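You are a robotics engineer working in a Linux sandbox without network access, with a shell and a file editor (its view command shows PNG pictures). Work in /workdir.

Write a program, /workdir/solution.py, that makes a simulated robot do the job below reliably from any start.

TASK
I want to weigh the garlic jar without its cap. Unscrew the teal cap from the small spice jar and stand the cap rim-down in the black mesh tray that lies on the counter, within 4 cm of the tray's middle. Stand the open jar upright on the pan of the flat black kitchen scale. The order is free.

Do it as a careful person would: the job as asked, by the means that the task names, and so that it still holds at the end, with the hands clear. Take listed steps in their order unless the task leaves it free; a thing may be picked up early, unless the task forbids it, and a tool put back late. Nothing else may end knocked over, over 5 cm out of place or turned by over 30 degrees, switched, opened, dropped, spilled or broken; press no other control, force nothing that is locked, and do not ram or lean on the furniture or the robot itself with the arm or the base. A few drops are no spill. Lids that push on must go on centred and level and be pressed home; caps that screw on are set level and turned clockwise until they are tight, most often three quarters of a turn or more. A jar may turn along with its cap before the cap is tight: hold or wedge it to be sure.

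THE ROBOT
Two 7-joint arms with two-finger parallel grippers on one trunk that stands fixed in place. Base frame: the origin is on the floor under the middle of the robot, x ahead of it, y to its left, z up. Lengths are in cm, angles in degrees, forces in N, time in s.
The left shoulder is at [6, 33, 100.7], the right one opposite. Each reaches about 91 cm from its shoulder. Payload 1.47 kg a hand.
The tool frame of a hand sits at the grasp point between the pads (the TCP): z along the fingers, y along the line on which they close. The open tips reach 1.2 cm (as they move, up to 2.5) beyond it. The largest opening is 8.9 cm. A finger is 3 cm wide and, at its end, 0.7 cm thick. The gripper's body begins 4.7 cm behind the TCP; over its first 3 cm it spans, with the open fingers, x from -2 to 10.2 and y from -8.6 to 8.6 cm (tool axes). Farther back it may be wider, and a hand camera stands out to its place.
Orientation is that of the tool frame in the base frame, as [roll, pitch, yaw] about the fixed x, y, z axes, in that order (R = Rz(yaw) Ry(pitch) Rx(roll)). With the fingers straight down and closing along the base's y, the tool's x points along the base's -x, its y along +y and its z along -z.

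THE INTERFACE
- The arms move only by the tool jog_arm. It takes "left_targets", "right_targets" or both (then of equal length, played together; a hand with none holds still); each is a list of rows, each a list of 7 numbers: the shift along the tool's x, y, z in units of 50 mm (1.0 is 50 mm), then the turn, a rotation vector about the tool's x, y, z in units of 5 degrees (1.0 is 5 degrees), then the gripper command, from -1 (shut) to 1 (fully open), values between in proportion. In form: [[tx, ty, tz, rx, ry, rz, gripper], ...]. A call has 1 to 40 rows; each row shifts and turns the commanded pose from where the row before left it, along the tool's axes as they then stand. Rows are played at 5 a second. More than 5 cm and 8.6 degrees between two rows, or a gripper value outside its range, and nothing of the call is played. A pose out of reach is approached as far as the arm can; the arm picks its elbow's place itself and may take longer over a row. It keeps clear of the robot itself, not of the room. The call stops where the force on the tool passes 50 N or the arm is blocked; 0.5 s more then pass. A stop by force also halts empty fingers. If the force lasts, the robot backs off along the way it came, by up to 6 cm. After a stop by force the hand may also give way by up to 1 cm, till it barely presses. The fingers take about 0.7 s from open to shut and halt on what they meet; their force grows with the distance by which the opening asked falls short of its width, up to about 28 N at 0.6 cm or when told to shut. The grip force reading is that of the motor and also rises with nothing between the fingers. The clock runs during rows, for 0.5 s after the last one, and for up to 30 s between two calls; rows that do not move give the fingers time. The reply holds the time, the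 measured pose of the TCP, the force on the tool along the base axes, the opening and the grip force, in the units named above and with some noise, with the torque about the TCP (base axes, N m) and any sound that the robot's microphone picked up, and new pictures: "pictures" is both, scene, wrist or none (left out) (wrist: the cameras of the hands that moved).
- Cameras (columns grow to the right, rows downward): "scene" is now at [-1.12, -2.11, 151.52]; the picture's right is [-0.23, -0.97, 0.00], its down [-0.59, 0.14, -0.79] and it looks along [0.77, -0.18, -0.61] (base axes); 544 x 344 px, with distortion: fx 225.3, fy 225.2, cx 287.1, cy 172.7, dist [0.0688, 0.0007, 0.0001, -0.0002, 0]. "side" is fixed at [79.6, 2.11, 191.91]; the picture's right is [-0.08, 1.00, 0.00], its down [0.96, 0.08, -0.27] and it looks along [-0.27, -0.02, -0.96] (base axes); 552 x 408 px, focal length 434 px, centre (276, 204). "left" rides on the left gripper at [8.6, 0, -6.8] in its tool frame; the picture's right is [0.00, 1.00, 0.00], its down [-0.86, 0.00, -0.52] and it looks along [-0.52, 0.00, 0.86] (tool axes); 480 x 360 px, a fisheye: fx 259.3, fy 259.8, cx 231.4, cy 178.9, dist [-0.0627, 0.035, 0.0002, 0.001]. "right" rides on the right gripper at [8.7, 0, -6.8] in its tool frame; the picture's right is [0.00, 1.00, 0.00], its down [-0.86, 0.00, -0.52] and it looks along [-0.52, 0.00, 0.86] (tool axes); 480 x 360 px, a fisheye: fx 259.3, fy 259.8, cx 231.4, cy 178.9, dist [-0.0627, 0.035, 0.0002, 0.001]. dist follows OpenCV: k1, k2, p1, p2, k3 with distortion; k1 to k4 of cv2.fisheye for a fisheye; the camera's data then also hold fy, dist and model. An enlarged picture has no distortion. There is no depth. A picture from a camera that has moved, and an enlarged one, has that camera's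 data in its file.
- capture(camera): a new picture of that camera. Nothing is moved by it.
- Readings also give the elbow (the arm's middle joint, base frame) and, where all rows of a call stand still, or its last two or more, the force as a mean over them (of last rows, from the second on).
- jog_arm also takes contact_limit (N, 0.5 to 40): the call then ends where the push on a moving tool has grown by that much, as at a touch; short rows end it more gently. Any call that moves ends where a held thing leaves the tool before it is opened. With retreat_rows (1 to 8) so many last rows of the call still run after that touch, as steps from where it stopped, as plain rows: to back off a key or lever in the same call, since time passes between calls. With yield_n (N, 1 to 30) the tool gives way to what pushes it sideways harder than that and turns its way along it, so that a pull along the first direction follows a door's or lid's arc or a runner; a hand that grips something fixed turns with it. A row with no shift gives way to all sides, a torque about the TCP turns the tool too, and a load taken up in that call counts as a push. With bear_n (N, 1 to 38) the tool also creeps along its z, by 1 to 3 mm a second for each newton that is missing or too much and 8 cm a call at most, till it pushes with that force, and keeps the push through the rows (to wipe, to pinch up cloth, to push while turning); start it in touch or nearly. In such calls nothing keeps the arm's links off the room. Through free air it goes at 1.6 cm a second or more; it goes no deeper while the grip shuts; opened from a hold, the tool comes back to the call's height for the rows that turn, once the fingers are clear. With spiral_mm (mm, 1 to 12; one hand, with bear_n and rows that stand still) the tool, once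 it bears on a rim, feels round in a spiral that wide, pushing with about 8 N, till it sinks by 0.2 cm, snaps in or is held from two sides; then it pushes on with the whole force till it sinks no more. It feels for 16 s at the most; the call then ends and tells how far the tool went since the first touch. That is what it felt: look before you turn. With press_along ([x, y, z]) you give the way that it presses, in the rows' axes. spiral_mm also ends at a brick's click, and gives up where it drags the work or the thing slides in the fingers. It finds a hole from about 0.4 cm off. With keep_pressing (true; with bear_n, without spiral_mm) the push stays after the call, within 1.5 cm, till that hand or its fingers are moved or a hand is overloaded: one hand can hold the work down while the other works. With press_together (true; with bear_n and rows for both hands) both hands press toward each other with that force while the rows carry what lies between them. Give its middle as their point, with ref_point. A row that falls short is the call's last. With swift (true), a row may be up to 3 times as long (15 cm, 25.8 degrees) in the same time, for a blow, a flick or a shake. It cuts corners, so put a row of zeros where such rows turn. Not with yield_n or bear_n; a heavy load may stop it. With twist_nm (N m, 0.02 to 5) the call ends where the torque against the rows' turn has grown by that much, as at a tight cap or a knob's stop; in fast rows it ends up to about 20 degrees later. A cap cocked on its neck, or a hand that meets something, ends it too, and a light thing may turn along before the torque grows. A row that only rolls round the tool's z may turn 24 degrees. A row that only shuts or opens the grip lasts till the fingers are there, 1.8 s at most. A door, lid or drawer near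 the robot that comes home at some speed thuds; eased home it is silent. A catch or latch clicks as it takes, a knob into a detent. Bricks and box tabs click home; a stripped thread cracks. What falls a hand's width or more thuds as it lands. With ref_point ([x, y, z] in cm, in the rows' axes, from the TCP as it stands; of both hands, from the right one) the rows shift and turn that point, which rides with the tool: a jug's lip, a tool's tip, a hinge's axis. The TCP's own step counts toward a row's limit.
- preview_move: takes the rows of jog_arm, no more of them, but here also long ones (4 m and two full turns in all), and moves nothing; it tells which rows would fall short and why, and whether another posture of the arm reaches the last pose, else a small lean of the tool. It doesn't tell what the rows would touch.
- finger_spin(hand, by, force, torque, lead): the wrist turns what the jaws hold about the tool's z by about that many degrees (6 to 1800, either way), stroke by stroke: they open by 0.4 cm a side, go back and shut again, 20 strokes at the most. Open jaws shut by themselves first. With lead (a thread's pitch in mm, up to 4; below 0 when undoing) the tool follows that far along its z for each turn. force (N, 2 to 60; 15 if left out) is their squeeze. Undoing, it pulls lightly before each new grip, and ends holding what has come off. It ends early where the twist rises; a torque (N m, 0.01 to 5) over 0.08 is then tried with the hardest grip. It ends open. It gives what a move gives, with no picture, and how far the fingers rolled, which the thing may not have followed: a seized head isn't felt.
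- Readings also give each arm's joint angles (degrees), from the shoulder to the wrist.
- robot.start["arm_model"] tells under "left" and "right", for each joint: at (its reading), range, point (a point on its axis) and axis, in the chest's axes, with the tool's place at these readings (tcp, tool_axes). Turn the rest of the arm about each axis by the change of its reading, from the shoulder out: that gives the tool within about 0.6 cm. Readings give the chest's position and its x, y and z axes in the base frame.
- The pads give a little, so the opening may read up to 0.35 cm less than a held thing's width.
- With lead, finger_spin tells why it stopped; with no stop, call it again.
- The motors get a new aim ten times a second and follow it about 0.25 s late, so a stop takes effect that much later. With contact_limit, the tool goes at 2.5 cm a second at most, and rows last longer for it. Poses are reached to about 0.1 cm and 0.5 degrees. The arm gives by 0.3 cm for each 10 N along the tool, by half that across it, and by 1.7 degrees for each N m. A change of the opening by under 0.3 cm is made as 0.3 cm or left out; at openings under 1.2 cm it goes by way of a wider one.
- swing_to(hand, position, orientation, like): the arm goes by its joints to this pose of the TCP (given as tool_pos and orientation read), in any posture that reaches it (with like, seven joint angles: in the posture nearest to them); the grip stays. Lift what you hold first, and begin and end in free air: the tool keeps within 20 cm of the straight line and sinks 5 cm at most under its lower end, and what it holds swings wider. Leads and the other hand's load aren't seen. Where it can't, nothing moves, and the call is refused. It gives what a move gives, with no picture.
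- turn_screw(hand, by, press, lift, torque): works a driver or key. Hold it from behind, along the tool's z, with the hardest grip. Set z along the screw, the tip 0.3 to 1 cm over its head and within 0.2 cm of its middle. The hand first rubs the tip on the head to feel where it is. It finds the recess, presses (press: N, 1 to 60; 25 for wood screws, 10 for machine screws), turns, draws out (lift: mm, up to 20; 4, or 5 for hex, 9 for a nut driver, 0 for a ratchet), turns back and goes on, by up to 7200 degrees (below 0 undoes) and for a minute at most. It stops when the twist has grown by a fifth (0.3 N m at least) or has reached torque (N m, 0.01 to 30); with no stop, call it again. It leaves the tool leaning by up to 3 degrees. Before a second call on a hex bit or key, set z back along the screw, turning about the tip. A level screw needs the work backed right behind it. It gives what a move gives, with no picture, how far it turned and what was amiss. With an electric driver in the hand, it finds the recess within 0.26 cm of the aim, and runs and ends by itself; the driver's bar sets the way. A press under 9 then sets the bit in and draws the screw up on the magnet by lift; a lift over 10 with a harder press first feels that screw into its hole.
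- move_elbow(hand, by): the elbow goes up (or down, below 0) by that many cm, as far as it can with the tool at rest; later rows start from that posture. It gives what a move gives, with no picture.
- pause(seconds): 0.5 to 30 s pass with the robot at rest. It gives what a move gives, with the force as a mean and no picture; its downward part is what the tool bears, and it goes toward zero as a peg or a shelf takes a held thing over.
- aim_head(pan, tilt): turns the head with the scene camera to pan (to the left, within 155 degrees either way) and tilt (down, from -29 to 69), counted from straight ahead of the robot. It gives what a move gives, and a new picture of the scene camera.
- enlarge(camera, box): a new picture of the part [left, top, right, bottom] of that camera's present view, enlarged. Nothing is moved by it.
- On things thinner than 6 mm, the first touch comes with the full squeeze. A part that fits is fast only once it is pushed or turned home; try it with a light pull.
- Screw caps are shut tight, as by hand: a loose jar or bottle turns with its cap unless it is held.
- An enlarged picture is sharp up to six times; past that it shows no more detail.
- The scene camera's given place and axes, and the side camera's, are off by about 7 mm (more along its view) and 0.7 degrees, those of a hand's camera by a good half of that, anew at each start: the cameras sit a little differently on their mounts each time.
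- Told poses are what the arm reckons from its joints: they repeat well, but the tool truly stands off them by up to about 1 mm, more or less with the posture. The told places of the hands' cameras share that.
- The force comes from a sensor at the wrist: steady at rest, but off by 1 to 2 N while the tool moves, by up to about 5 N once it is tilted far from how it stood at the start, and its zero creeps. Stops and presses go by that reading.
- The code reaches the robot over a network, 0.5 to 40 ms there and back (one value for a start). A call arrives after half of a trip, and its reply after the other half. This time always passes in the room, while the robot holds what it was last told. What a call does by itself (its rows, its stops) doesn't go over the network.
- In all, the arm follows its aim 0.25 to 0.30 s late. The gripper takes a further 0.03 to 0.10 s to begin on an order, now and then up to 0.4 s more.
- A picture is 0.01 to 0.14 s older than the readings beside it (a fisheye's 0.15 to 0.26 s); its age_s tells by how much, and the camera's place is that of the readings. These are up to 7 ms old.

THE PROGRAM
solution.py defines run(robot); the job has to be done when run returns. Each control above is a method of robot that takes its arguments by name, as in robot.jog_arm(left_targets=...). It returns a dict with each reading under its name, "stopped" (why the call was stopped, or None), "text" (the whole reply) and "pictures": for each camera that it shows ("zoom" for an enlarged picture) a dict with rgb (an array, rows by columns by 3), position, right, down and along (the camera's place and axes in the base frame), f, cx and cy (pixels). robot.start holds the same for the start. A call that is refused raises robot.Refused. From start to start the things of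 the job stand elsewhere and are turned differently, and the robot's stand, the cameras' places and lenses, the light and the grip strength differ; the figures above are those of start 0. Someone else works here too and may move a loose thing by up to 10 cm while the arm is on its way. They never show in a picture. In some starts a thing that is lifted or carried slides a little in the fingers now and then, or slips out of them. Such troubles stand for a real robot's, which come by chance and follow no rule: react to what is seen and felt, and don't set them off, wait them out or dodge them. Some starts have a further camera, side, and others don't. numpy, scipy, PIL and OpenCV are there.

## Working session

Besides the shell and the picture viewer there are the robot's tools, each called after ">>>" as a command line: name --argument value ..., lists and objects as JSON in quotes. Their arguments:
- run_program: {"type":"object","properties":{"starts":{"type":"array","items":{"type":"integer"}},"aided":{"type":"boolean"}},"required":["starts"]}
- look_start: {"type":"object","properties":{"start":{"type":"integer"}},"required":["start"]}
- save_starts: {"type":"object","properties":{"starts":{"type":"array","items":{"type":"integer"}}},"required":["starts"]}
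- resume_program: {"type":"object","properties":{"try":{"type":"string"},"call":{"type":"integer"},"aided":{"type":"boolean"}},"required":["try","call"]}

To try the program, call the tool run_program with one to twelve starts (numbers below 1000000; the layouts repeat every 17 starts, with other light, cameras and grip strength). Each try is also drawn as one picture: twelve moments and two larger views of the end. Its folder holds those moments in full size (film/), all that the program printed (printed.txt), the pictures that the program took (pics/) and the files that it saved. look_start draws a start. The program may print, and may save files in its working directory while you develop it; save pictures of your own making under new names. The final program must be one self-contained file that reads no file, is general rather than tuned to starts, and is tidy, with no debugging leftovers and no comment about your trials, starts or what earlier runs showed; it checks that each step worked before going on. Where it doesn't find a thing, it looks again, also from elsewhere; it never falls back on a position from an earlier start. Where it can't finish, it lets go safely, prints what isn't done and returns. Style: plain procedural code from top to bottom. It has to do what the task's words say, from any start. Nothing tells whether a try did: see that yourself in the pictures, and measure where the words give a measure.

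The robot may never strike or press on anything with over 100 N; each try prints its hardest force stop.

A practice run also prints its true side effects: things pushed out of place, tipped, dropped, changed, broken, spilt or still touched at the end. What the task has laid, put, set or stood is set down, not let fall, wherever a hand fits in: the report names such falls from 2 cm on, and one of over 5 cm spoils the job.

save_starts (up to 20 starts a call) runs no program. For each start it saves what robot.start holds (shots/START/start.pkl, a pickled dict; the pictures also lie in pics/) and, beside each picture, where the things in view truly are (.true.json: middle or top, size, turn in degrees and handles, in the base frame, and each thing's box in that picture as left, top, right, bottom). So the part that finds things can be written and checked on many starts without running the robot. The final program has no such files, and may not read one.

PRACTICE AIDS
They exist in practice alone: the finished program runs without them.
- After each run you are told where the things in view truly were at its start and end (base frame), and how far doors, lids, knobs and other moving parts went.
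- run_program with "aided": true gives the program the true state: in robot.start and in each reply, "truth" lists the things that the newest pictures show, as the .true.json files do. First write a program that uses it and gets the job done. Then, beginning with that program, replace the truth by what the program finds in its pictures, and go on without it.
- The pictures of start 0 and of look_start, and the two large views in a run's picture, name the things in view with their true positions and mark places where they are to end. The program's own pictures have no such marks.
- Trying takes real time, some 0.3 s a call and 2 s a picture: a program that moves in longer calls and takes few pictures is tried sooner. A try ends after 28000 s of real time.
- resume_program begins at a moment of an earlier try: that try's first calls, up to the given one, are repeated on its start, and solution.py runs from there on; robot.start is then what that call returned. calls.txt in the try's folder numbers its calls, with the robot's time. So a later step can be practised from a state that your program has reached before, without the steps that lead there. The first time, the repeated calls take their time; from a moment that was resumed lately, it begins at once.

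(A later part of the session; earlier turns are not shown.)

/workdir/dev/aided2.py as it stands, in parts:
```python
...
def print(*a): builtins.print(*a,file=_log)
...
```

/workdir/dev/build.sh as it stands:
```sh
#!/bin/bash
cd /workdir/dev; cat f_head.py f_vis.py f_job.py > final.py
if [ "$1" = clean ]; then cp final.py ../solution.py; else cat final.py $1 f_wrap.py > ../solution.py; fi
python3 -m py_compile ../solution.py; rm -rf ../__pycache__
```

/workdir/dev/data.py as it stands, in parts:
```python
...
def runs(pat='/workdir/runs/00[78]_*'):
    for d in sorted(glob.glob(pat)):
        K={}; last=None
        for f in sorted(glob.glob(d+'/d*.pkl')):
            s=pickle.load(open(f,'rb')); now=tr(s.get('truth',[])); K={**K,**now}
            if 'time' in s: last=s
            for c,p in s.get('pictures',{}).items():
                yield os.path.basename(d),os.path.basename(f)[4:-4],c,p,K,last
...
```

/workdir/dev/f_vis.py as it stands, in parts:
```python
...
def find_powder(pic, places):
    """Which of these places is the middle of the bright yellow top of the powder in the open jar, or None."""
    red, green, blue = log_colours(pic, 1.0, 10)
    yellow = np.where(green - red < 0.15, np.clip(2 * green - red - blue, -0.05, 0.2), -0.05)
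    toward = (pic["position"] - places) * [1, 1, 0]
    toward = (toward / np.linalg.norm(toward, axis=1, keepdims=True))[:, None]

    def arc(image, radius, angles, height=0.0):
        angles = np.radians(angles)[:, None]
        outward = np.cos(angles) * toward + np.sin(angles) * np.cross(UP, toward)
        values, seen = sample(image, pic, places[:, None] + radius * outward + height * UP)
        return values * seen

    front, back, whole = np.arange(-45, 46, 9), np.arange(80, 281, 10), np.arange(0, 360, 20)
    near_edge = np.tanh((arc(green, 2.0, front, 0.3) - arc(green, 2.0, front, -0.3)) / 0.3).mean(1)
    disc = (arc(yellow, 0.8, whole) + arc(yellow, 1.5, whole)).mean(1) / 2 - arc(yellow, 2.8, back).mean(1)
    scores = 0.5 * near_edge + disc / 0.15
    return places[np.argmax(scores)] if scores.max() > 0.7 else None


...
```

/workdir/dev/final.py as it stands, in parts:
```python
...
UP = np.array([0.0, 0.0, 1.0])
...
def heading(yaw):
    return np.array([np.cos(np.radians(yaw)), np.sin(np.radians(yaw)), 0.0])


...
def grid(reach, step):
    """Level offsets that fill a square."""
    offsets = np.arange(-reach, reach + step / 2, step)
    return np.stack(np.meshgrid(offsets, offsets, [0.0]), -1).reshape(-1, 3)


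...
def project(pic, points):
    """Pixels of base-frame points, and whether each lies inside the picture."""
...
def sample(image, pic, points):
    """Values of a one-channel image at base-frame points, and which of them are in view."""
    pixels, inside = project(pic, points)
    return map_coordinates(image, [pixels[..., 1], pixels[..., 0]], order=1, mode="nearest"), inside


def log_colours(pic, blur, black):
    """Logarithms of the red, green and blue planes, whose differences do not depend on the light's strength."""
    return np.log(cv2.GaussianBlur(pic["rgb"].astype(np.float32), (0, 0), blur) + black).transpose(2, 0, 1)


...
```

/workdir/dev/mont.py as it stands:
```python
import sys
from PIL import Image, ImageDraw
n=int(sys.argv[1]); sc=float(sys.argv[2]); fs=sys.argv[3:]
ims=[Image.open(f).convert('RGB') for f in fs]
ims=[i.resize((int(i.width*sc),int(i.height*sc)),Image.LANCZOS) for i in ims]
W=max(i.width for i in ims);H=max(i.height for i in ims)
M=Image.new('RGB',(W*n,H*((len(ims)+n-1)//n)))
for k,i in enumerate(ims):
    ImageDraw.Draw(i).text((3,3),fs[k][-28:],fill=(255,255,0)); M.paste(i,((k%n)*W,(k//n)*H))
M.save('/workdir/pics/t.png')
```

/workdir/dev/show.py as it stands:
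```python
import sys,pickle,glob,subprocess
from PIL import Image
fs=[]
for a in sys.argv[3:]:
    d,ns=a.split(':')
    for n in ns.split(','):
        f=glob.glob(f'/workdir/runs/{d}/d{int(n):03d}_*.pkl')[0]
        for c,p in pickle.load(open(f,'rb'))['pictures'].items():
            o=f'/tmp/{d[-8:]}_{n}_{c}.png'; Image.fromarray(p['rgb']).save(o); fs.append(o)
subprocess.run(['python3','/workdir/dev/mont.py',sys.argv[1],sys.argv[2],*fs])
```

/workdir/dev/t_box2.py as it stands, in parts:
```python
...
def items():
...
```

View /workdir/pics/t.png

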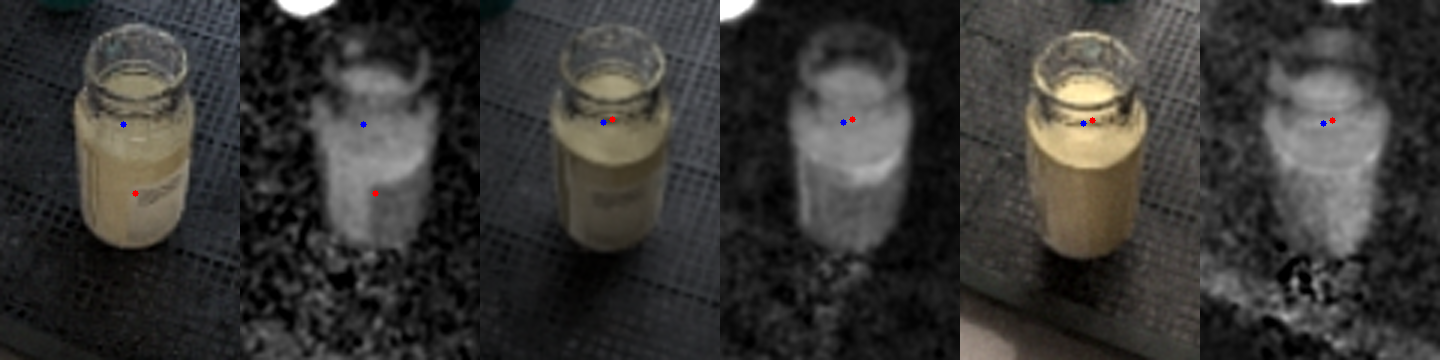

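```bash
cd /workdir/dev && cat > t_pow3.py <<'E'
import numpy as np,pickle,glob,sys,os,final as F,data
from final import *
def terms(pic, places):
    red, green, blue = log_colours(pic, 1.0, 10)
    yellow = np.where(green - red < 0.15, np.clip(2 * green - red - blue, -0.05, 0.2), -0.05)
    toward = (pic["position"] - places) * [1, 1, 0]
    toward = (toward / np.linalg.norm(toward, axis=1, keepdims=True))[:, None]
    def arc(image, radius, angles, height=0.0):
        angles = np.radians(angles)[:, None]
        outward = np.cos(angles) * toward + np.sin(angles) * np.cross(UP, toward)
        values, seen = sample(image, pic, places[:, None] + radius * outward + height * UP)
        return values * seen
    front, back, whole = np.arange(-45, 46, 9), np.arange(80, 281, 10), np.arange(0, 360, 20)
    near_edge = np.tanh((arc(green, 2.0, front, 0.3) - arc(green, 2.0, front, -0.3)) / 0.3).mean(1)
    disc = (arc(yellow, 0.8, whole) + arc(yellow, 1.5, whole)).mean(1) / 2
    out = arc(yellow, 2.8, back).mean(1)
    wall = np.mean([arc(yellow, 2.0, front, -depth).mean(1) for depth in (1, 2.5, 4)], 0)
    return np.array([near_edge,disc/.15,out/.15,wall/.15])
if __name__=='__main__':
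    S=[]
    for pat in sys.argv[1:]:
      for d,tag,c,p,K,last in data.runs('/workdir/runs/'+pat):
        if 'jar' not in K or 'lid' not in K or K['lid'][2]>94 or K['jartilt']>8: continue
        if c=='right' and 'jar' not in tag: continue
        foot=K['jar']-[0,0,5]; held=last['left_grip_width']<5
        if not project(p,foot+7*UP)[1]: continue
        if held and c=='left':
            zs=np.arange(3.,10.5,.1); S.append((d,tag,c,'held',zs,terms(p,foot+zs[:,None]*UP),None,None))
        elif not held and (c=='left' or 'jar' in tag): S.append((d,tag,c,'free',None,None,p,foot))
    W=np.array([.5,1,-1,0]); lev={}
    for d in {s[0] for s in S}:
        v=[s[4][np.argmax(W@s[5])] for s in S if s[0]==d and s[3]=='held']
        if v: lev[d]=np.median(v)
    T=[]
    for d,tag,c,k,zs,t,p,foot in S:
        if d not in lev: continue
        if k=='held': T.append((d,tag,c,k,np.abs(zs-lev[d]),t))
        else:
            g=grid(11,.25); T.append((d,tag,c,k,np.linalg.norm(g,axis=1),terms(p,foot+lev[d]*UP+g)))
    if '007' in sys.argv[1]:
      for s,n,near in((106,88,[50.7,-7.4,98.1]),(103,82,[49.7,-9,98.3]),(109,113,[47.1,-8.6,98.9]),(109,115,[47.1,-8.6,98.9]),(109,117,[47.1,-8.6,98.9])):
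        c,p=list(pickle.load(open(glob.glob(f'../runs/011_start{s}/d{n:03d}_*')[0],'rb'))['pictures'].items())[0]
        g=grid(11,.25); T.append((s,n,c,'tray',np.linalg.norm(g,axis=1),terms(p,np.array(near)+g)))
    pickle.dump(T,open('/tmp/T_%s.pkl'%sys.argv[1][:3],'wb')); print(len(T),sorted(np.round(list(lev.values()),1).tolist()))
E
python3 t_pow3.py '007*' '008*' '009*' '010*'
cat > t_pow4.py <<'E'
import pickle,glob,numpy as np
T=sum([pickle.load(open(f,'rb')) for f in glob.glob('/tmp/T_*.pkl')],[])
for W in ([.5,1,-1,0],[.5,1,-1,.5],[.5,1,-1,1],[.3,1,-1,.5],[.3,1,-1.3,.6],[.5,1,-1.5,.7],[.5,.7,-1,.5]):
    W=np.array(W); line=str(W)
    for k in sorted({(t[3],t[2]) for t in T}):
        e=[];m=[];sc=[]
        for t in T:
            if (t[3],t[2])!=k: continue
            s=W@t[5]; e.append(t[4][np.argmax(s)]); far=t[4]>(1 if k[0]=='held' else 2.5); m.append(s[~far].max()-s[far].max()); sc.append(s.max())
        line+=f' | {k[0]}/{k[1]} n{len(e)} e {np.median(e):.1f}/{max(e):.1f} marg {np.percentile(m,10):.2f}/{min(m):.2f} sc {min(sc):.2f}'
    print(line)
E
python3 t_pow4.py
```

```text
174 [6.1, 6.4, 6.4, 6.8, 6.9, 7.1, 7.1, 7.1, 7.1, 7.2, 7.3, 7.3, 7.3, 7.3, 7.4, 7.4, 7.5, 7.5, 7.6, 7.6]
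[ 0.5  1.  -1.   0. ] | free/left n27 e 0.4/0.9 marg 0.42/0.18 sc 1.10 | free/scene n13 e 1.7/9.5 marg -0.06/-0.14 sc 0.76 | held/left n129 e 0.0/0.7 marg 0.14/0.07 sc 0.98 | tray/left n5 e 0.4/2.9 marg 0.06/-0.07 sc 1.02
[ 0.5  1.  -1.   0.5] | free/left n27 e 0.4/1.3 marg 0.51/0.46 sc 1.38 | free/scene n13 e 1.5/3.2 marg -0.02/-0.12 sc 1.14 | held/left n129 e 0.0/0.5 marg 0.21/0.16 sc 1.22 | tray/left n5 e 0.6/2.1 marg 0.18/0.11 sc 1.39
[ 0.5  1.  -1.   1. ] | free/left n27 e 0.4/1.5 marg 0.39/0.32 sc 1.68 | free/scene n13 e 1.5/3.2 marg -0.02/-0.11 sc 1.40 | held/left n129 e 0.1/3.0 marg 0.18/-0.03 sc 1.33 | tray/left n5 e 0.6/2.1 marg 0.09/0.05 sc 1.83
[ 0.3  1.  -1.   0.5] | free/left n27 e 0.5/1.3 marg 0.37/0.27 sc 1.24 | free/scene n13 e 1.6/3.6 marg -0.04/-0.06 sc 1.10 | held/left n129 e 0.1/0.7 marg 0.20/0.11 sc 1.14 | tray/left n5 e 0.6/2.1 marg 0.16/0.12 sc 1.32
[ 0.3  1.  -1.3  0.6] | free/left n27 e 0.4/1.3 marg 0.27/0.18 sc 1.33 | free/scene n13 e 1.6/5.6 marg -0.06/-0.19 sc 1.19 | held/left n129 e 0.1/2.9 marg 0.18/-0.03 sc 1.21 | tray/left n5 e 0.6/2.1 marg 0.12/0.07 sc 1.41
[ 0.5  1.  -1.5  0.7] | free/left n27 e 0.4/1.3 marg 0.38/0.31 sc 1.47 | free/scene n13 e 1.6/5.8 marg -0.06/-0.15 sc 1.25 | held/left n129 e 0.1/3.0 marg 0.19/-0.11 sc 1.36 | tray/left n5 e 0.6/2.1 marg 0.07/0.02 sc 1.57
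[ 0.5  0.7 -1.   0.5] | free/left n27 e 0.4/1.3 marg 0.31/0.29 sc 1.21 | free/scene n13 e 1.5/3.2 marg -0.03/-0.10 sc 0.93 | held/left n129 e 0.1/3.0 marg 0.16/-0.05 sc 1.02 | tray/left n5 e 1.5/3.3 marg 0.05/-0.00 sc 1.16
```

```bash
cd /workdir/dev && python3 - <<'E'
s=open('t_pow3.py').read()
s=s.replace('def terms(pic, places):','def terms(pic, places, level=7):')
s=s.replace('''    return np.array([near_edge,disc/.15,out/.15,wall/.15])''','''    foot = np.tanh((arc(green, 2.0, front, 0.5-level) - arc(green, 2.0, front, -0.7-level)) / 0.5).mean(1)
    below = arc(yellow, 2.0, front, -1.5-level).mean(1)
    low = arc(yellow, 2.0, front, 1.0-level).mean(1)
    return np.array([near_edge,disc/.15,out/.15,wall/.15,foot,below/.15,low/.15])''')
s=s.replace("terms(p,foot+zs[:,None]*UP),None,None))","terms(p,foot+zs[:,None]*UP),p,foot))").replace("W=np.array([.5,1,-1,0])","W=np.array([.5,1,-1,.5,0,0,0])")
s=s.replace("np.abs(zs-lev[d]),t))","np.abs(zs-lev[d]),terms(p,foot+zs[:,None]*UP,lev[d])))").replace("terms(p,foot+lev[d]*UP+g)","terms(p,foot+lev[d]*UP+g,lev[d])").replace("terms(p,np.array(near)+g)","terms(p,np.array(near)+g,near[2]-91.5)")
open('t_pow3.py','w').write(s)
s=open('t_pow4.py').read()
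import re
s=re.sub(r'for W in \(.*\):','for W in ([.5,1,-1,.5,0,0,0],[.5,1,-1,.5,.25,0,0],[.5,1,-1,.5,.5,0,0],[.5,1,-1,0,.5,0,0],[.5,1,-1,.25,.25,0,0],[.5,1,-1,0,0,0,.5],[.5,1,-1,.25,0,0,.25],[.5,1,-1,0,0,-.3,.5],[.7,1,-1,.4,0,0,0]):',s)
open('t_pow4.py','w').write(s)
E
python3 t_pow3.py '007*' '008*' '009*' '010*'; python3 t_pow4.py
```

```text
174 [6.1, 6.4, 6.4, 6.8, 6.9, 7.1, 7.1, 7.1, 7.1, 7.2, 7.3, 7.3, 7.3, 7.4, 7.4, 7.5, 7.5, 7.5, 7.6, 7.6]
[ 0.5  1.  -1.   0.5  0.   0.   0. ] | free/left n27 e 0.4/1.3 marg 0.49/0.46 sc 1.38 | free/scene n13 e 1.5/3.2 marg -0.02/-0.12 sc 1.14 | held/left n129 e 0.0/0.5 marg 0.21/0.16 sc 1.22 | tray/left n5 e 0.6/2.1 marg 0.18/0.11 sc 1.39
[ 0.5   1.   -1.    0.5   0.25  0.    0.  ] | free/left n27 e 0.4/1.3 marg 0.65/0.52 sc 1.49 | free/scene n13 e 1.5/3.1 marg -0.03/-0.07 sc 1.35 | held/left n129 e 0.1/0.6 marg 0.26/0.16 sc 1.16 | tray/left n5 e 0.6/2.1 marg 0.27/0.21 sc 1.51
[ 0.5  1.  -1.   0.5  0.5  0.   0. ] | free/left n27 e 0.2/1.3 marg 0.76/0.51 sc 1.60 | free/scene n13 e 1.5/3.0 marg -0.03/-0.05 sc 1.55 | held/left n129 e 0.1/0.7 marg 0.16/0.04 sc 1.13 | tray/left n5 e 0.4/1.5 marg 0.45/0.36 sc 1.56
[ 0.5  1.  -1.   0.   0.5  0.   0. ] | free/left n27 e 0.4/1.3 marg 0.65/0.40 sc 1.29 | free/scene n13 e 1.7/9.5 marg -0.05/-0.09 sc 1.03 | held/left n129 e 0.1/1.6 marg 0.09/-0.06 sc 0.97 | tray/left n5 e 0.4/1.5 marg 0.48/0.41 sc 1.13
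[ 0.5   1.   -1.    0.25  0.25  0.    0.  ] | free/left n27 e 0.2/1.3 marg 0.65/0.50 sc 1.34 | free/scene n13 e 1.5/3.1 marg -0.03/-0.07 sc 1.17 | held/left n129 e 0.1/0.6 marg 0.24/0.12 sc 1.10 | tray/left n5 e 0.4/1.5 marg 0.33/0.31 sc 1.29
[ 0.5  1.  -1.   0.   0.   0.   0.5] | free/left n27 e 0.2/1.7 marg 0.38/0.30 sc 1.37 | free/scene n13 e 1.9/9.5 marg -0.07/-0.12 sc 1.03 | held/left n129 e 0.1/0.7 marg 0.19/0.06 sc 1.01 | tray/left n5 e 1.5/3.3 marg 0.00/-0.13 sc 1.43
[ 0.5   1.   -1.    0.25  0.    0.    0.25] | free/left n27 e 0.4/1.3 marg 0.50/0.38 sc 1.38 | free/scene n13 e 1.5/3.2 marg -0.03/-0.12 sc 1.08 | held/left n129 e 0.1/0.7 marg 0.20/0.13 sc 1.12 | tray/left n5 e 0.6/2.1 marg 0.11/0.01 sc 1.34
[ 0.5  1.  -1.   0.   0.  -0.3  0.5] | free/left n27 e 0.2/1.7 marg 0.52/0.33 sc 1.34 | free/scene n13 e 2.0/10.0 marg -0.12/-0.18 sc 1.06 | held/left n129 e 0.1/0.7 marg 0.15/0.06 sc 1.10 | tray/left n5 e 0.6/2.1 marg 0.15/0.04 sc 1.25
[ 0.7  1.  -1.   0.4  0.   0.   0. ] | free/left n27 e 0.4/1.3 marg 0.60/0.48 sc 1.45 | free/scene n13 e 1.5/3.5 marg -0.02/-0.20 sc 1.13 | held/left n129 e 0.1/0.5 marg 0.20/0.09 sc 1.28 | tray/left n5 e 0.6/2.1 marg 0.18/0.06 sc 1.37
```

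```bash
cd /workdir/dev && python3 - <<'E'
s=open('f_vis.py').read()
a='''    scores = 0.5 * near_edge + disc / 0.15
    return places[np.argmax(scores)] if scores.max() > 0.7 else None'''
b='''    wall = np.mean([arc(yellow, 2.0, front, -depth) for depth in (1, 2.5, 4)], (0, 2))
    scores = 0.5 * near_edge + (disc + 0.5 * wall) / 0.15
    return places[np.argmax(scores)] if scores.max() > 0.95 else None'''
assert a in s
s=s.replace(a,b).replace('middle of the bright yellow top of the powder in the open jar','middle of the top of the yellow powder in the open jar')
open('f_vis.py','w').write(s)
E
cat > x_retake.py <<'E'

_carry=carry_jar; _once=[]
def carry_jar(robot,state,foot,box):
    if box=='scale' and not _once:
        _once.append(1); return foot,False
    return _carry(robot,state,foot,box)
E
./build.sh x_retake.py
```

```text
(no output)
```

>>> run_program --starts '[106,109,103,101,11,12]' --aided true

```text
start 106: the program ran to its end; ended at 234 s after 142 calls; force stops 0; side effects: none; picture: runs/012_start106/film.png
truly, at the start (base frame, cm): spice jar middle [50.8, 35.4, 96.0], turned 22.0 degrees; lid middle [50.8, 35.4, 100.4], turned 22.0 degrees; bottom drying tray top [60.0, -18.0, 91.5], turned -90.0 degrees; kitchen scale pan top [80.8, 15.0, 92.8], turned -90.0 degrees; bottom drying tray middle [60.0, -18.3, 91.6], turned -90.0 degrees; kitchen scale tare button middle [70.4, 9.5, 92.9], slid to -0.0 (shut 0.0, open 0.2)
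truly, at the end (base frame, cm): spice jar middle [79.6, 16.4, 97.8], turned 7.0 degrees; lid middle [60.1, -18.9, 92.4], turned -95.0 degrees; bottom drying tray top [60.0, -18.0, 91.5], turned -90.0 degrees; kitchen scale pan top [80.8, 15.0, 92.8], turned -90.0 degrees; kitchen scale middle [79.0, 15.0, 91.9], turned -90.0 degrees; grey hose plug middle [79.6, 29.9, 91.6], turned 61.0 degrees; kitchen scale tare button middle [70.4, 9.5, 92.9], slid to -0.0 (shut 0.0, open 0.2); bottom drying tray middle [60.0, -18.3, 91.6], turned -90.0 degrees; clear hose middle [94.0, 41.5, 96.6]; sealer lid middle [102.5, 22.0, 96.3], turned to -0.0 degrees (shut 0.0, open 100.0); lid lifter middle [74.9, -43.3, 91.9], turned 25.0 degrees; orange hose plug middle [103.5, 36.1, 98.9], turned -90.0 degrees; screw band middle [83.6, 52.2, 91.9], turned -90.0 degrees; flat jar lid middle [83.6, 52.2, 91.2], turned 70.0 degrees; jar sealer adapter middle [88.0, -8.0, 93.6], turned -90.0 degrees; empty pint jar middle [74.0, -55.0, 97.1], turned -80.0 degrees
truly, parts that move: kitchen scale tare button slides from 0 (shut) to 2 (open) mm: -0 at the start, -0 to -0 on the way, -0 at the end; top right unit drawer slides from 0 (shut) to 475 (open) mm: 0 at the start, 0 to 0 on the way, 0 at the end; second right unit drawer slides from 0 (shut) to 475 (open) mm: 0 at the start, 0 to 0 on the way, 0 at the end; dial turns from 0 (shut) to 355 (open) degrees: 0 at the start, 0 to 0 on the way, 0 at the end; sealer lock lever turns from 0 (shut) to 75 (open) degrees: 0 at the start, 0 to 0 on the way, 0 at the end; sealer lid turns from 0 (shut) to 100 (open) degrees: -0 at the start, -0 to -0 on the way, -0 at the end; seal button slides from 0 (shut) to 2 (open) mm: -0 at the start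, -0 to -0 on the way, -0 at the end; vacuum button slides from 0 (shut) to 2 (open) mm: -0 at the start, -0 to -0 on the way, -0 at the end
Done: the cap stands in the tray and the open jar on the scale.

start 109: the program ran to its end; ended at 201 s after 118 calls; force stops 0; side effects: none; picture: runs/012_start109/film.png
truly, at the start (base frame, cm): spice jar middle [50.0, 31.8, 96.0], turned 53.0 degrees; lid middle [50.0, 31.8, 100.4], turned 53.0 degrees; bottom drying tray top [51.3, -22.2, 91.5], turned -94.0 degrees; kitchen scale pan top [75.8, 10.0, 92.8], turned -90.0 degrees; bottom drying tray middle [51.3, -22.5, 91.6], turned -94.0 degrees; kitchen scale tare button middle [65.4, 4.5, 92.9], slid to -0.0 (shut 0.0, open 0.2)
truly, at the end (base frame, cm): spice jar middle [74.9, 11.3, 97.8], turned 47.0 degrees; lid middle [52.4, -21.9, 92.4], turned -51.0 degrees; bottom drying tray top [51.3, -22.2, 91.5], turned -94.0 degrees; kitchen scale pan top [75.8, 10.0, 92.8], turned -90.0 degrees; kitchen scale middle [74.0, 10.0, 91.9], turned -90.0 degrees; grey hose plug middle [74.6, 24.9, 91.6], turned 61.0 degrees; kitchen scale tare button middle [65.4, 4.5, 92.9], slid to -0.0 (shut 0.0, open 0.2); bottom drying tray middle [51.3, -22.5, 91.6], turned -94.0 degrees; clear hose middle [89.0, 36.5, 96.6]; sealer lid middle [97.5, 17.0, 96.3], turned to -0.0 degrees (shut 0.0, open 100.0); orange hose plug middle [98.5, 31.1, 98.9], turned -90.0 degrees; screw band middle [78.6, 47.2, 91.9], turned -90.0 degrees; flat jar lid middle [78.6, 47.2, 91.2], turned 70.0 degrees; lid lifter middle [69.9, -48.3, 91.9], turned 25.0 degrees; jar sealer adapter middle [83.0, -13.0, 93.6], turned -90.0 degrees; vacuum sealer middle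 [101.2, 16.9, 94.4], turned -90.0 degrees
truly, parts that move: kitchen scale tare button slides from 0 (shut) to 2 (open) mm: -0 at the start, -0 to -0 on the way, -0 at the end; top right unit drawer slides from 0 (shut) to 475 (open) mm: 0 at the start, 0 to 0 on the way, 0 at the end; second right unit drawer slides from 0 (shut) to 475 (open) mm: 0 at the start, 0 to 0 on the way, 0 at the end; sealer lock lever turns from 0 (shut) to 75 (open) degrees: 0 at the start, 0 to 0 on the way, 0 at the end; sealer lid turns from 0 (shut) to 100 (open) degrees: -0 at the start, -0 to -0 on the way, -0 at the end; vacuum button slides from 0 (shut) to 2 (open) mm: -0 at the start, -0 to -0 on the way, -0 at the end; seal button slides from 0 (shut) to 2 (open) mm: -0 at the start, -0 to -0 on the way, -0 at the end; stop button slides from 0 (shut) to 2 (open) mm: -0 at the start, -0 to -0 on the way, -0 at the end
Done: the cap stands in the tray and the open jar on the scale.

start 103: the program ran to its end; ended at 197 s after 117 calls; force stops 0; side effects: none; picture: runs/012_start103/film.png
truly, at the start (base frame, cm): spice jar middle [62.2, 24.7, 96.0], turned -27.0 degrees; lid middle [62.2, 24.7, 100.4], turned -27.0 degrees; bottom drying tray top [60.0, -18.0, 91.5], turned -90.0 degrees; kitchen scale pan top [80.8, 15.0, 92.8], turned -90.0 degrees; bottom drying tray middle [60.0, -18.3, 91.6], turned -90.0 degrees
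truly, at the end (base frame, cm): spice jar middle [80.5, 15.8, 97.8], turned -22.0 degrees; lid middle [60.5, -18.8, 92.4], turned -120.0 degrees; bottom drying tray top [60.0, -18.0, 91.5], turned -90.0 degrees; kitchen scale pan top [80.8, 15.0, 92.8], turned -90.0 degrees; kitchen scale middle [79.0, 15.0, 91.9], turned -90.0 degrees; grey hose plug middle [79.6, 29.9, 91.6], turned 61.0 degrees; kitchen scale tare button middle [70.4, 9.5, 92.9], slid to -0.0 (shut 0.0, open 0.2); bottom drying tray middle [60.0, -18.3, 91.6], turned -90.0 degrees; clear hose middle [94.0, 41.5, 96.6]; sealer lid middle [102.5, 22.0, 96.3], turned to -0.0 degrees (shut 0.0, open 100.0); lid lifter middle [74.9, -43.3, 91.9], turned 25.0 degrees; orange hose plug middle [103.5, 36.1, 98.9], turned -90.0 degrees; screw band middle [83.6, 52.2, 91.9], turned -90.0 degrees; flat jar lid middle [83.6, 52.2, 91.2], turned 70.0 degrees; empty pint jar middle [74.0, -55.0, 97.1], turned -80.0 degrees; jar sealer adapter middle [88.0, -8.0, 93.6], turned -90.0 degrees
truly, parts that move: top right unit drawer slides from 0 (shut) to 475 (open) mm: 0 at the start, 0 to 0 on the way, 0 at the end; kitchen scale tare button slides from 0 (shut) to 2 (open) mm: -0 at the start, -0 to -0 on the way, -0 at the end; sealer lid turns from 0 (shut) to 100 (open) degrees: -0 at the start, -0 to -0 on the way, -0 at the end; second right unit drawer slides from 0 (shut) to 475 (open) mm: 0 at the start, 0 to 0 on the way, 0 at the end; dial turns from 0 (shut) to 355 (open) degrees: 0 at the start, 0 to 0 on the way, 0 at the end; sealer lock lever turns from 0 (shut) to 75 (open) degrees: 0 at the start, 0 to 0 on the way, 0 at the end; vacuum button slides from 0 (shut) to 2 (open) mm: -0 at the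 start, -0 to -0 on the way, -0 at the end; seal button slides from 0 (shut) to 2 (open) mm: -0 at the start, -0 to -0 on the way, -0 at the end
Done: the cap stands in the tray and the open jar on the scale.

start 101: the program ran to its end; ended at 205 s after 119 calls; force stops 0; side effects: none; picture: runs/012_start101/film.png
truly, at the start (base frame, cm): spice jar middle [58.3, 26.9, 96.0], turned 76.0 degrees; lid middle [58.3, 26.9, 100.4], turned 76.0 degrees; bottom drying tray top [60.0, -28.0, 91.5], turned -90.0 degrees; kitchen scale pan top [80.8, 5.0, 92.8], turned -90.0 degrees; bottom drying tray middle [60.0, -28.3, 91.6], turned -90.0 degrees; kitchen scale tare button middle [70.4, -0.5, 92.9], slid to -0.0 (shut 0.0, open 0.2)
truly, at the end (base frame, cm): spice jar middle [79.9, 5.7, 97.8], turned 62.0 degrees; lid middle [60.6, -28.0, 92.4], turned -31.0 degrees; bottom drying tray top [60.0, -28.0, 91.5], turned -90.0 degrees; kitchen scale pan top [80.8, 5.0, 92.8], turned -90.0 degrees; kitchen scale middle [79.0, 5.0, 91.9], turned -90.0 degrees; grey hose plug middle [79.6, 19.9, 91.6], turned 61.0 degrees; kitchen scale tare button middle [70.4, -0.5, 92.9], slid to -0.0 (shut 0.0, open 0.2); bottom drying tray middle [60.0, -28.3, 91.6], turned -90.0 degrees; clear hose middle [94.0, 31.5, 96.6]; sealer lid middle [102.5, 12.0, 96.3], turned to -0.0 degrees (shut 0.0, open 100.0); orange hose plug middle [103.5, 26.1, 98.9], turned -90.0 degrees; lid lifter middle [74.9, -53.3, 91.9], turned 25.0 degrees; screw band middle [83.5, 42.2, 91.9], turned -90.0 degrees; flat jar lid middle [83.5, 42.2, 91.2], turned 70.0 degrees; jar sealer adapter middle [88.0, -18.0, 93.6], turned -90.0 degrees; vacuum sealer middle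 [106.2, 11.9, 94.4], turned -90.0 degrees
truly, parts that move: kitchen scale tare button slides from 0 (shut) to 2 (open) mm: -0 at the start, -0 to -0 on the way, -0 at the end; top right unit drawer slides from 0 (shut) to 475 (open) mm: 0 at the start, 0 to 0 on the way, 0 at the end; second right unit drawer slides from 0 (shut) to 475 (open) mm: 0 at the start, 0 to 0 on the way, 0 at the end; sealer lock lever turns from 0 (shut) to 75 (open) degrees: 0 at the start, 0 to 0 on the way, 0 at the end; sealer lid turns from 0 (shut) to 100 (open) degrees: -0 at the start, -0 to -0 on the way, -0 at the end; vacuum button slides from 0 (shut) to 2 (open) mm: -0 at the start, -0 to -0 on the way, -0 at the end; seal button slides from 0 (shut) to 2 (open) mm: -0 at the start, -0 to -0 on the way, -0 at the end; stop button slides from 0 (shut) to 2 (open) mm: -0 at the start, -0 to -0 on the way, -0 at the end
Done: the cap stands in the tray and the open jar on the scale.

start 11: the program ran to its end; ended at 185 s after 110 calls; force stops 0; side effects: none; picture: runs/012_start11/film.png
truly, at the start (base frame, cm): spice jar middle [28.2, 6.0, 96.0], turned -173.0 degrees; lid middle [28.2, 6.0, 100.4], turned -173.0 degrees; bottom drying tray top [45.0, -23.0, 91.5], turned -90.0 degrees; kitchen scale pan top [65.8, 10.0, 92.8], turned -90.0 degrees; kitchen scale tare button middle [55.4, 4.5, 92.9], slid to -0.0 (shut 0.0, open 0.2); bottom drying tray middle [45.0, -23.3, 91.6], turned -90.0 degrees; kitchen scale middle [64.0, 10.0, 91.9], turned -90.0 degrees; grey hose plug middle [64.6, 24.9, 91.6], turned 61.0 degrees
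truly, at the end (base frame, cm): spice jar middle [65.9, 9.0, 97.8], turned -122.0 degrees; lid middle [44.3, -22.9, 92.4], turned 133.0 degrees; bottom drying tray top [45.0, -23.0, 91.5], turned -90.0 degrees; kitchen scale pan top [65.8, 10.0, 92.8], turned -90.0 degrees; kitchen scale middle [64.0, 10.0, 91.9], turned -90.0 degrees; grey hose plug middle [64.6, 24.9, 91.6], turned 61.0 degrees; kitchen scale tare button middle [55.4, 4.5, 92.9], slid to -0.0 (shut 0.0, open 0.2); bottom drying tray middle [45.0, -23.3, 91.6], turned -90.0 degrees; clear hose middle [79.0, 36.5, 96.6]; sealer lid middle [87.5, 17.1, 96.3], turned to -0.0 degrees (shut 0.0, open 100.0); orange hose plug middle [88.5, 31.1, 98.9], turned -90.0 degrees; lid lifter middle [59.9, -48.3, 91.9], turned 25.0 degrees; screw band middle [68.6, 47.2, 91.9], turned -90.0 degrees; flat jar lid middle [68.6, 47.2, 91.2], turned 70.0 degrees; jar sealer adapter middle [73.0, -13.0, 93.6], turned -90.0 degrees; vacuum sealer middle [91.2, 16.9, 94.4], turned -90.0 degrees
truly, parts that move: kitchen scale tare button slides from 0 (shut) to 2 (open) mm: -0 at the start, -0 to -0 on the way, -0 at the end; top right unit drawer slides from 0 (shut) to 475 (open) mm: 0 at the start, 0 to 0 on the way, 0 at the end; second right unit drawer slides from 0 (shut) to 475 (open) mm: 0 at the start, 0 to 0 on the way, 0 at the end; sealer lock lever turns from 0 (shut) to 75 (open) degrees: 0 at the start, 0 to 0 on the way, 0 at the end; sealer lid turns from 0 (shut) to 100 (open) degrees: -0 at the start, -0 to -0 on the way, -0 at the end; vacuum button slides from 0 (shut) to 2 (open) mm: -0 at the start, -0 to -0 on the way, -0 at the end; seal button slides from 0 (shut) to 2 (open) mm: -0 at the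 start, -0 to -0 on the way, -0 at the end; stop button slides from 0 (shut) to 2 (open) mm: -0 at the start, -0 to -0 on the way, -0 at the end
Done: the cap stands in the tray and the open jar on the scale.

start 12: the program ran to its end; ended at 184 s after 110 calls; force stops 0; side effects: none; picture: runs/012_start12/film.png
truly, at the start (base frame, cm): spice jar middle [49.4, 3.4, 96.0], turned -75.0 degrees; lid middle [49.4, 3.4, 100.4], turned -75.0 degrees; bottom drying tray top [54.8, -21.8, 91.5], turned 85.0 degrees; kitchen scale pan top [80.8, 10.0, 92.8], turned -90.0 degrees; bottom drying tray middle [54.8, -21.6, 91.6], turned 85.0 degrees; kitchen scale tare button middle [70.4, 4.5, 92.9], slid to -0.0 (shut 0.0, open 0.2)
truly, at the end (base frame, cm): spice jar middle [81.0, 10.6, 97.8], turned -57.0 degrees; lid middle [55.6, -21.3, 92.4], turned -153.0 degrees; bottom drying tray top [54.8, -21.8, 91.5], turned 85.0 degrees; kitchen scale pan top [80.8, 10.0, 92.8], turned -90.0 degrees; kitchen scale middle [79.0, 10.0, 91.9], turned -90.0 degrees; grey hose plug middle [79.6, 24.9, 91.6], turned 61.0 degrees; kitchen scale tare button middle [70.4, 4.5, 92.9], slid to -0.0 (shut 0.0, open 0.2); bottom drying tray middle [54.8, -21.6, 91.6], turned 85.0 degrees; clear hose middle [94.0, 36.5, 96.6]; sealer lid middle [102.5, 17.0, 96.3], turned to -0.0 degrees (shut 0.0, open 100.0); orange hose plug middle [103.5, 31.1, 98.9], turned -90.0 degrees; screw band middle [83.6, 47.2, 91.9], turned -90.0 degrees; flat jar lid middle [83.6, 47.2, 91.2], turned 70.0 degrees; jar sealer adapter middle [88.0, -13.0, 93.6], turned -90.0 degrees; vacuum sealer middle [106.2, 16.9, 94.4], turned -90.0 degrees; lid lifter middle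 [74.9, -48.3, 91.9], turned 25.0 degrees
truly, parts that move: kitchen scale tare button slides from 0 (shut) to 2 (open) mm: -0 at the start, -0 to -0 on the way, -0 at the end; top right unit drawer slides from 0 (shut) to 475 (open) mm: 0 at the start, 0 to 0 on the way, 0 at the end; second right unit drawer slides from 0 (shut) to 475 (open) mm: 0 at the start, 0 to 0 on the way, 0 at the end; sealer lock lever turns from 0 (shut) to 75 (open) degrees: 0 at the start, 0 to 0 on the way, 0 at the end; sealer lid turns from 0 (shut) to 100 (open) degrees: -0 at the start, -0 to -0 on the way, -0 at the end; vacuum button slides from 0 (shut) to 2 (open) mm: -0 at the start, -0 to -0 on the way, -0 at the end; seal button slides from 0 (shut) to 2 (open) mm: -0 at the start, -0 to -0 on the way, -0 at the end; stop button slides from 0 (shut) to 2 (open) mm: -0 at the start, -0 to -0 on the way, -0 at the end
Done: the cap stands in the tray and the open jar on the scale.
```

```bash
cd /workdir/runs; sed -n '/overlook\/stand_jar_on_scale/,$p' 012_start106/log.txt | cut -c1-150 | grep -v "capture" | head -90; for s in 109 103 101 11 12; do echo $s $(grep "find_box scale" 012_start$s/log.txt | awk '{print $3 $4 $5}'); done
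```

```text
109 [76.5,10.6,0.0] [73.5,10.7,0.0] [73.5,10.7,0.6] [73.5,10.7,0.3] [73.7,10.7,5.7] [73.5,10.7,3.6] [73.5,11.1,-0.6] [73.6,10.6,-0.3]
103 [79.2,15.3,359.4] [78.8,15.8,360.6] [78.8,15.8,360.3] [78.8,15.8,360.3] [78.8,15.8,360.3] [78.5,15.8,366.6] [78.6,15.8,364.5] [78.8,16.3,356.1] [78.8,16.0,361.5]
101 [81.9,5.5,0.0] [78.4,5.3,-0.3] [78.4,5.3,0.3] [78.4,5.3,0.0] [78.3,5.0,-5.4] [78.4,5.4,-0.3] [78.4,5.6,1.2] [78.4,5.3,-0.0]
11 [62.8,10.3,-0.6] [63.8,9.0,-0.6] [63.9,9.0,-0.3] [63.9,9.0,-0.6] [63.8,9.0,-0.9] [64.1,9.0,-0.0] [63.8,9.3,-0.0] [63.9,8.8,0.3]
12 [77.3,10.0,-1.5] [79.2,10.7,-0.3] [79.2,10.7,0.6] [79.2,10.7,0.3] [79.3,10.7,1.2] [79.2,10.6,1.8] [79.3,10.6,-3.6] [79.1,10.9,1.8] [79.3,10.7,2.7]
```

```bash
cd /workdir/runs && n=$(grep -n "regrip_jar/stand_jar_on_scale" 012_start106/log.txt | head -1 | cut -d: -f1); tail -n +$n 012_start106/log.txt | cut -c1-130 | grep -v "capture" | head -80
```

```text
73 142.3 set_grip/regrip_jar/stand_jar_on_scale L [49.6, -8.1, 97.4] w 6.01 F [-0.7, 0.8, 0.7] 
74 143.3 close_on_jar/regrip_jar L [49.6, -8.2, 97.4] w 6.01 F [-0.7, 1.0, 0.3] 
75 145.2 set_grip/close_on_jar/regrip_jar L [49.6, -8.2, 97.4] w 4.11 F [-0.6, 0.6, 0.6] 
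    find_powder [50.1, -9.2, 98.1] 
77 147.4 set_grip/raise_left_hand/stand_jar_on_scale L [49.6, -8.2, 97.4] w 8.89 F [-0.9, 0.8, 0.7] 
78 148.7 raise_left_hand L [49.6, -8.1, 109.1] w 8.89 F [-0.6, 0.9, 0.5] 
79 150.1 stand_jar_on_scale L [46.0, 1.2, 111.1] w 8.89 F [-0.7, 0.5, 0.5] 
    find_powder [49.8, -9.7, 98.1] 
81 151.2 take_jar L [46.2, -0.2, 109.4] w 8.89 F [-0.7, 0.7, 0.4] 
    find_powder [49.6, -9.7, 98.1] 
83 156.8 take_jar/stand_jar_on_scale L [46.0, -0.2, 97.4] w 8.89 F [-0.7, 0.8, 0.5] 
    find_powder [50.1, -9.7, 98.1] 
85 159.6 take_jar/stand_jar_on_scale L [48.1, -4.4, 97.4] w 8.89 F [-0.6, 0.6, 0.5] 
    find_powder [49.8, -9.7, 98.1] 
87 162.3 take_jar/stand_jar_on_scale L [49.4, -8.6, 97.4] w 8.89 F [-0.5, 0.6, 0.3] 
    find_powder [50.6, -11.2, 98.1] 
89 164.2 set_grip/raise_left_hand/take_jar L [49.4, -8.6, 97.4] w 8.89 F [-0.5, 0.7, 0.5] 
90 165.5 raise_left_hand L [49.4, -8.6, 109.0] w 8.89 F [-0.5, 0.8, 0.4] 
91 166.7 take_jar L [47.0, -1.7, 109.4] w 8.89 F [-0.6, 0.7, 0.3] 
    find_powder [49.8, -9.5, 98.1] 
93 172.4 take_jar/stand_jar_on_scale L [46.4, 0.1, 97.4] w 8.89 F [-0.6, 0.6, 0.4] 
    find_powder [50.1, -10.0, 98.1] 
95 175.3 take_jar/stand_jar_on_scale L [48.1, -4.7, 97.4] w 8.89 F [-0.8, 1.0, 0.5] 
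    find_powder [49.8, -9.5, 98.1] 
97 177.7 take_jar/stand_jar_on_scale L [49.4, -8.3, 97.4] w 8.89 F [-0.7, 0.9, 0.6] 
    find_powder [50.6, -11.2, 98.1] 
99 179.6 set_grip/raise_left_hand/take_jar L [49.4, -8.3, 97.4] w 8.89 F [-0.5, 0.9, 0.4] 
100 181.0 raise_left_hand L [49.5, -8.3, 109.0] w 8.89 F [-0.8, 0.7, 0.7] 
101 182.1 take_jar L [47.0, -1.7, 109.4] w 8.89 F [-1.0, 0.5, 0.6] 
    find_powder [49.8, -9.5, 98.1] 
103 187.9 take_jar/stand_jar_on_scale L [46.4, -0.0, 97.3] w 8.89 F [-0.8, 0.6, 0.6] 
    find_powder [50.1, -9.7, 98.1] 
105 190.7 take_jar/stand_jar_on_scale L [48.1, -4.4, 97.4] w 8.89 F [-0.6, 0.8, 0.6] 
    find_powder [49.8, -9.7, 98.1] 
107 193.3 take_jar/stand_jar_on_scale L [49.5, -8.6, 97.4] w 8.89 F [-0.6, 0.8, 0.4] 
    find_powder [50.1, -10.2, 98.1] 
109 194.4 close_on_jar/take_jar L [49.6, -9.2, 97.4] w 8.89 F [-0.7, 0.7, 0.7] 
110 196.6 set_grip/close_on_jar/take_jar L [49.6, -9.1, 97.4] w 4.11 F [-0.5, 0.4, 0.6] 
    TRUE jar [49.7, -9.0, 96.5] 0
    find_powder [50.1, -10.2, 100.7] 
    find_box scale [79.2, 15.7, 360.0] 
113 199.0 carry_jar/carry_jar L [49.6, -9.2, 101.4] w 4.11 F [-1.0, 0.9, -1.0] 
    TRUE jar [49.7, -9.0, 100.5] 1
    find_powder [50.1, -10.3, 103.7] 
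    find_box scale [79.2, 15.7, 360.3] 
116 200.3 carry_jar/carry_jar L [49.7, -9.1, 102.3] w 4.11 F [-0.6, 0.7, -1.0] 
    TRUE jar [49.7, -9.0, 101.4] 1
    find_powder [50.1, -10.2, 104.9] 
    find_box scale [79.1, 15.7, 357.6] 
119 205.1 carry_jar/carry_jar L [57.1, -2.8, 102.3] w 4.11 F [-0.9, 0.9, -0.9] 
    TRUE jar [57.2, -2.7, 101.4] 0
    find_powder [57.7, -3.8, 105.7] 
    find_box scale [79.2, 15.7, 363.0] 
122 209.9 carry_jar/carry_jar L [64.6, 3.6, 101.2] w 4.11 F [-0.7, 0.8, -1.0] 
    TRUE jar [64.6, 3.8, 99.9] 2
    find_powder [65.4, 2.6, 103.4] 
    find_box scale None 
125 211.3 carry_jar/carry_jar L [64.6, 3.6, 102.5] w 4.11 F [-0.5, 0.7, -1.0] 
    TRUE jar [64.6, 3.8, 101.1] 2
    find_powder [65.3, 2.6, 104.6] 
    find_box scale None 
128 216.1 carry_jar/carry_jar L [72.2, 9.9, 102.3] w 4.11 F [-0.7, 0.6, -0.9] 
    TRUE jar [72.2, 10.1, 101.0] 2
    find_powder [73.0, 9.1, 104.4] 
    find_box scale [79.1, 15.9, 358.8] 
131 220.9 carry_jar/carry_jar L [79.6, 16.4, 102.4] w 4.11 F [-0.8, 0.6, -1.2] 
    TRUE jar [79.5, 16.6, 101.1] 2
    find_powder [80.5, 15.6, 104.5] 
    find_box scale [79.1, 16.1, 358.8] 
134 224.8 lower/carry_jar L [79.6, 16.3, 99.2] w 4.11 F [-0.6, 0.3, 1.1] STOP stopped in row 15 (left hand): the force on the tool
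    TRUE jar [79.5, 16.5, 97.9] 2
135 226.9 set_grip/raise_left_hand/stand_jar_on_scale L [79.6, 16.4, 99.1] w 8.89 F [-0.7, 0.6, 0.4] 
136 228.2 raise_left_hand L [79.6, 16.4, 109.1] w 8.89 F [-0.6, 0.7, 0.2] 
137 229.6 stand_jar_on_scale L [71.7, 22.5, 111.0] w 8.89 F [-0.7, 0.6, 0.3] 
    find_box scale [79.2, 15.8, 360.0] 
    find_powder [79.8, 15.6, 99.4] 
140 234.0 overlook R [55.9, -28.2, 118.0] w 8.89 F [0.3, 0.2, 0.1] 
    find_box tray [60.2, -19.1, -0.6] 
    find_cap [60.3, -19.6, 92.4] 
```

```bash
cd /workdir/dev && ls ../runs/012_start109 | grep -E "take_jar|mark_h" | tail -12 | tr '\n' ' '; python3 show.py 3 1 012_start106:76,86,88,111,114,123
```

```text
d038_mark_height.pkl d076_mark_height.pkl d082_take_jar.pkl d084_take_jar.pkl d086_take_jar.pkl d088_take_jar.pkl d091_mark_height.pkl d094_mark_height.pkl d097_mark_height.pkl d100_mark_height.pkl d103_mark_height.pkl d106_mark_height.pkl 
```

View /workdir/pics/t.png

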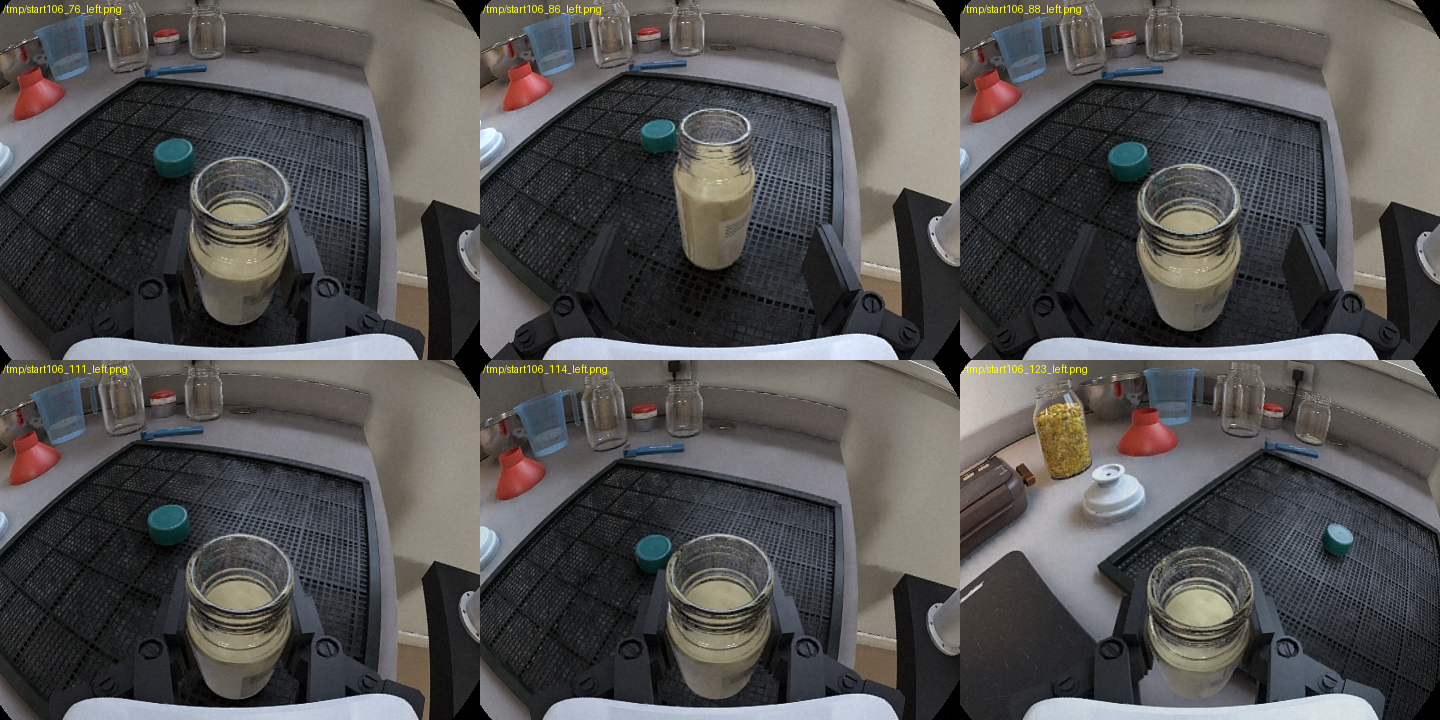

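```bash
cd /workdir/dev && cat > t_oj0.py <<'E'
import numpy as np,pickle,data
from final import *
S=[]
for pat in ('007*','008*','009*','010*','012*'):
    for d,tag,c,p,K,last in data.runs('/workdir/runs/'+pat):
        if 'jar' not in K or 'lid' not in K or K['lid'][2]>94 or K['jartilt']>5: continue
        foot=K['jar']-[0,0,5]; held=last['left_grip_width']<5
        if not project(p,foot+7*UP)[1]: continue
        if c=='left' or (not held and (c=='scene' or (c=='right' and last['right_tool_pos'][2]>124))): S.append((d,tag,c,held,p,foot))
pickle.dump(S,open('/tmp/S.pkl','wb'))
from collections import Counter
print(Counter((s[2],s[3],s[1]) for s in S))
# geometry of the mouth: best radius and height of a bright/dark ridge, letting the place float
ring=np.array([heading(a) for a in range(0,360,10)])
res=[]
for d,tag,c,held,p,foot in [s for s in S if s[3]][::6]:
    g=log_colours(p,1.0,30)[1]; best=(0,)
    off=np.vstack([grid(.7,.1)+z*UP for z in (10,)])
    for r in np.arange(1.4,1.95,.05):
        v=[sample(g,p,(foot+off)[:,None]+rr*ring)[0] for rr in (r-.22,r,r+.22)]
        s=np.tanh((2*v[1]-v[0]-v[2])/.3).mean(1); i=s.argmax()
        if s[i]>best[0]: best=(s[i],r,*off[i][:2])
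    res.append(np.round(best,2).tolist())
print(res)
E
python3 t_oj0.py
```

```text
Counter({('left', True, '_mark_height'): 108, ('left', False, '_mark_height'): 46, ('left', False, '_take_jar'): 32, ('scene', False, '_stand_jar_on_scale'): 13, ('left', False, '_stand_jar_on_scale'): 13, ('scene', False, '_check_cap'): 13, ('left', False, '_search_jar'): 12, ('left', True, 'lift2'): 7, ('left', True, 'overpan'): 7, ('left', True, 'onpan'): 7, ('left', False, 'back'): 7, ('scene', False, 'end'): 7, ('left', False, 'end'): 7, ('left', False, '_open_jar'): 6, ('scene', False, '_search_box'): 1})
[[0.68, 1.8, 0.1, -0.6], [0.97, 1.45, -0.2, -0.3], [0.84, 1.6, -0.0, -0.4], [0.87, 1.6, -0.2, -0.6], [0.93, 1.55, 0.3, -0.5], [0.71, 1.5, 0.6, -0.2], [0.59, 1.65, -0.2, 0.7], [0.62, 1.5, -0.7, 0.6], [0.68, 1.4, 0.4, -0.2], [0.91, 1.5, -0.2, -0.5], [0.66, 1.55, 0.1, -0.7], [0.54, 1.85, -0.3, -0.0], [0.86, 1.6, 0.2, -0.3], [0.73, 1.55, -0.0, -0.4], [0.64, 1.85, 0.1, -0.1], [0.6, 1.7, 0.2, -0.1], [0.65, 1.45, 0.3, -0.0], [0.67, 1.5, 0.1, 0.2], [0.92, 1.55, -0.2, 0.2], [0.79, 1.55, -0.1, 0.3], [0.62, 1.5, 0.3, 0.3], [0.52, 1.75, 0.3, 0.6]]
```

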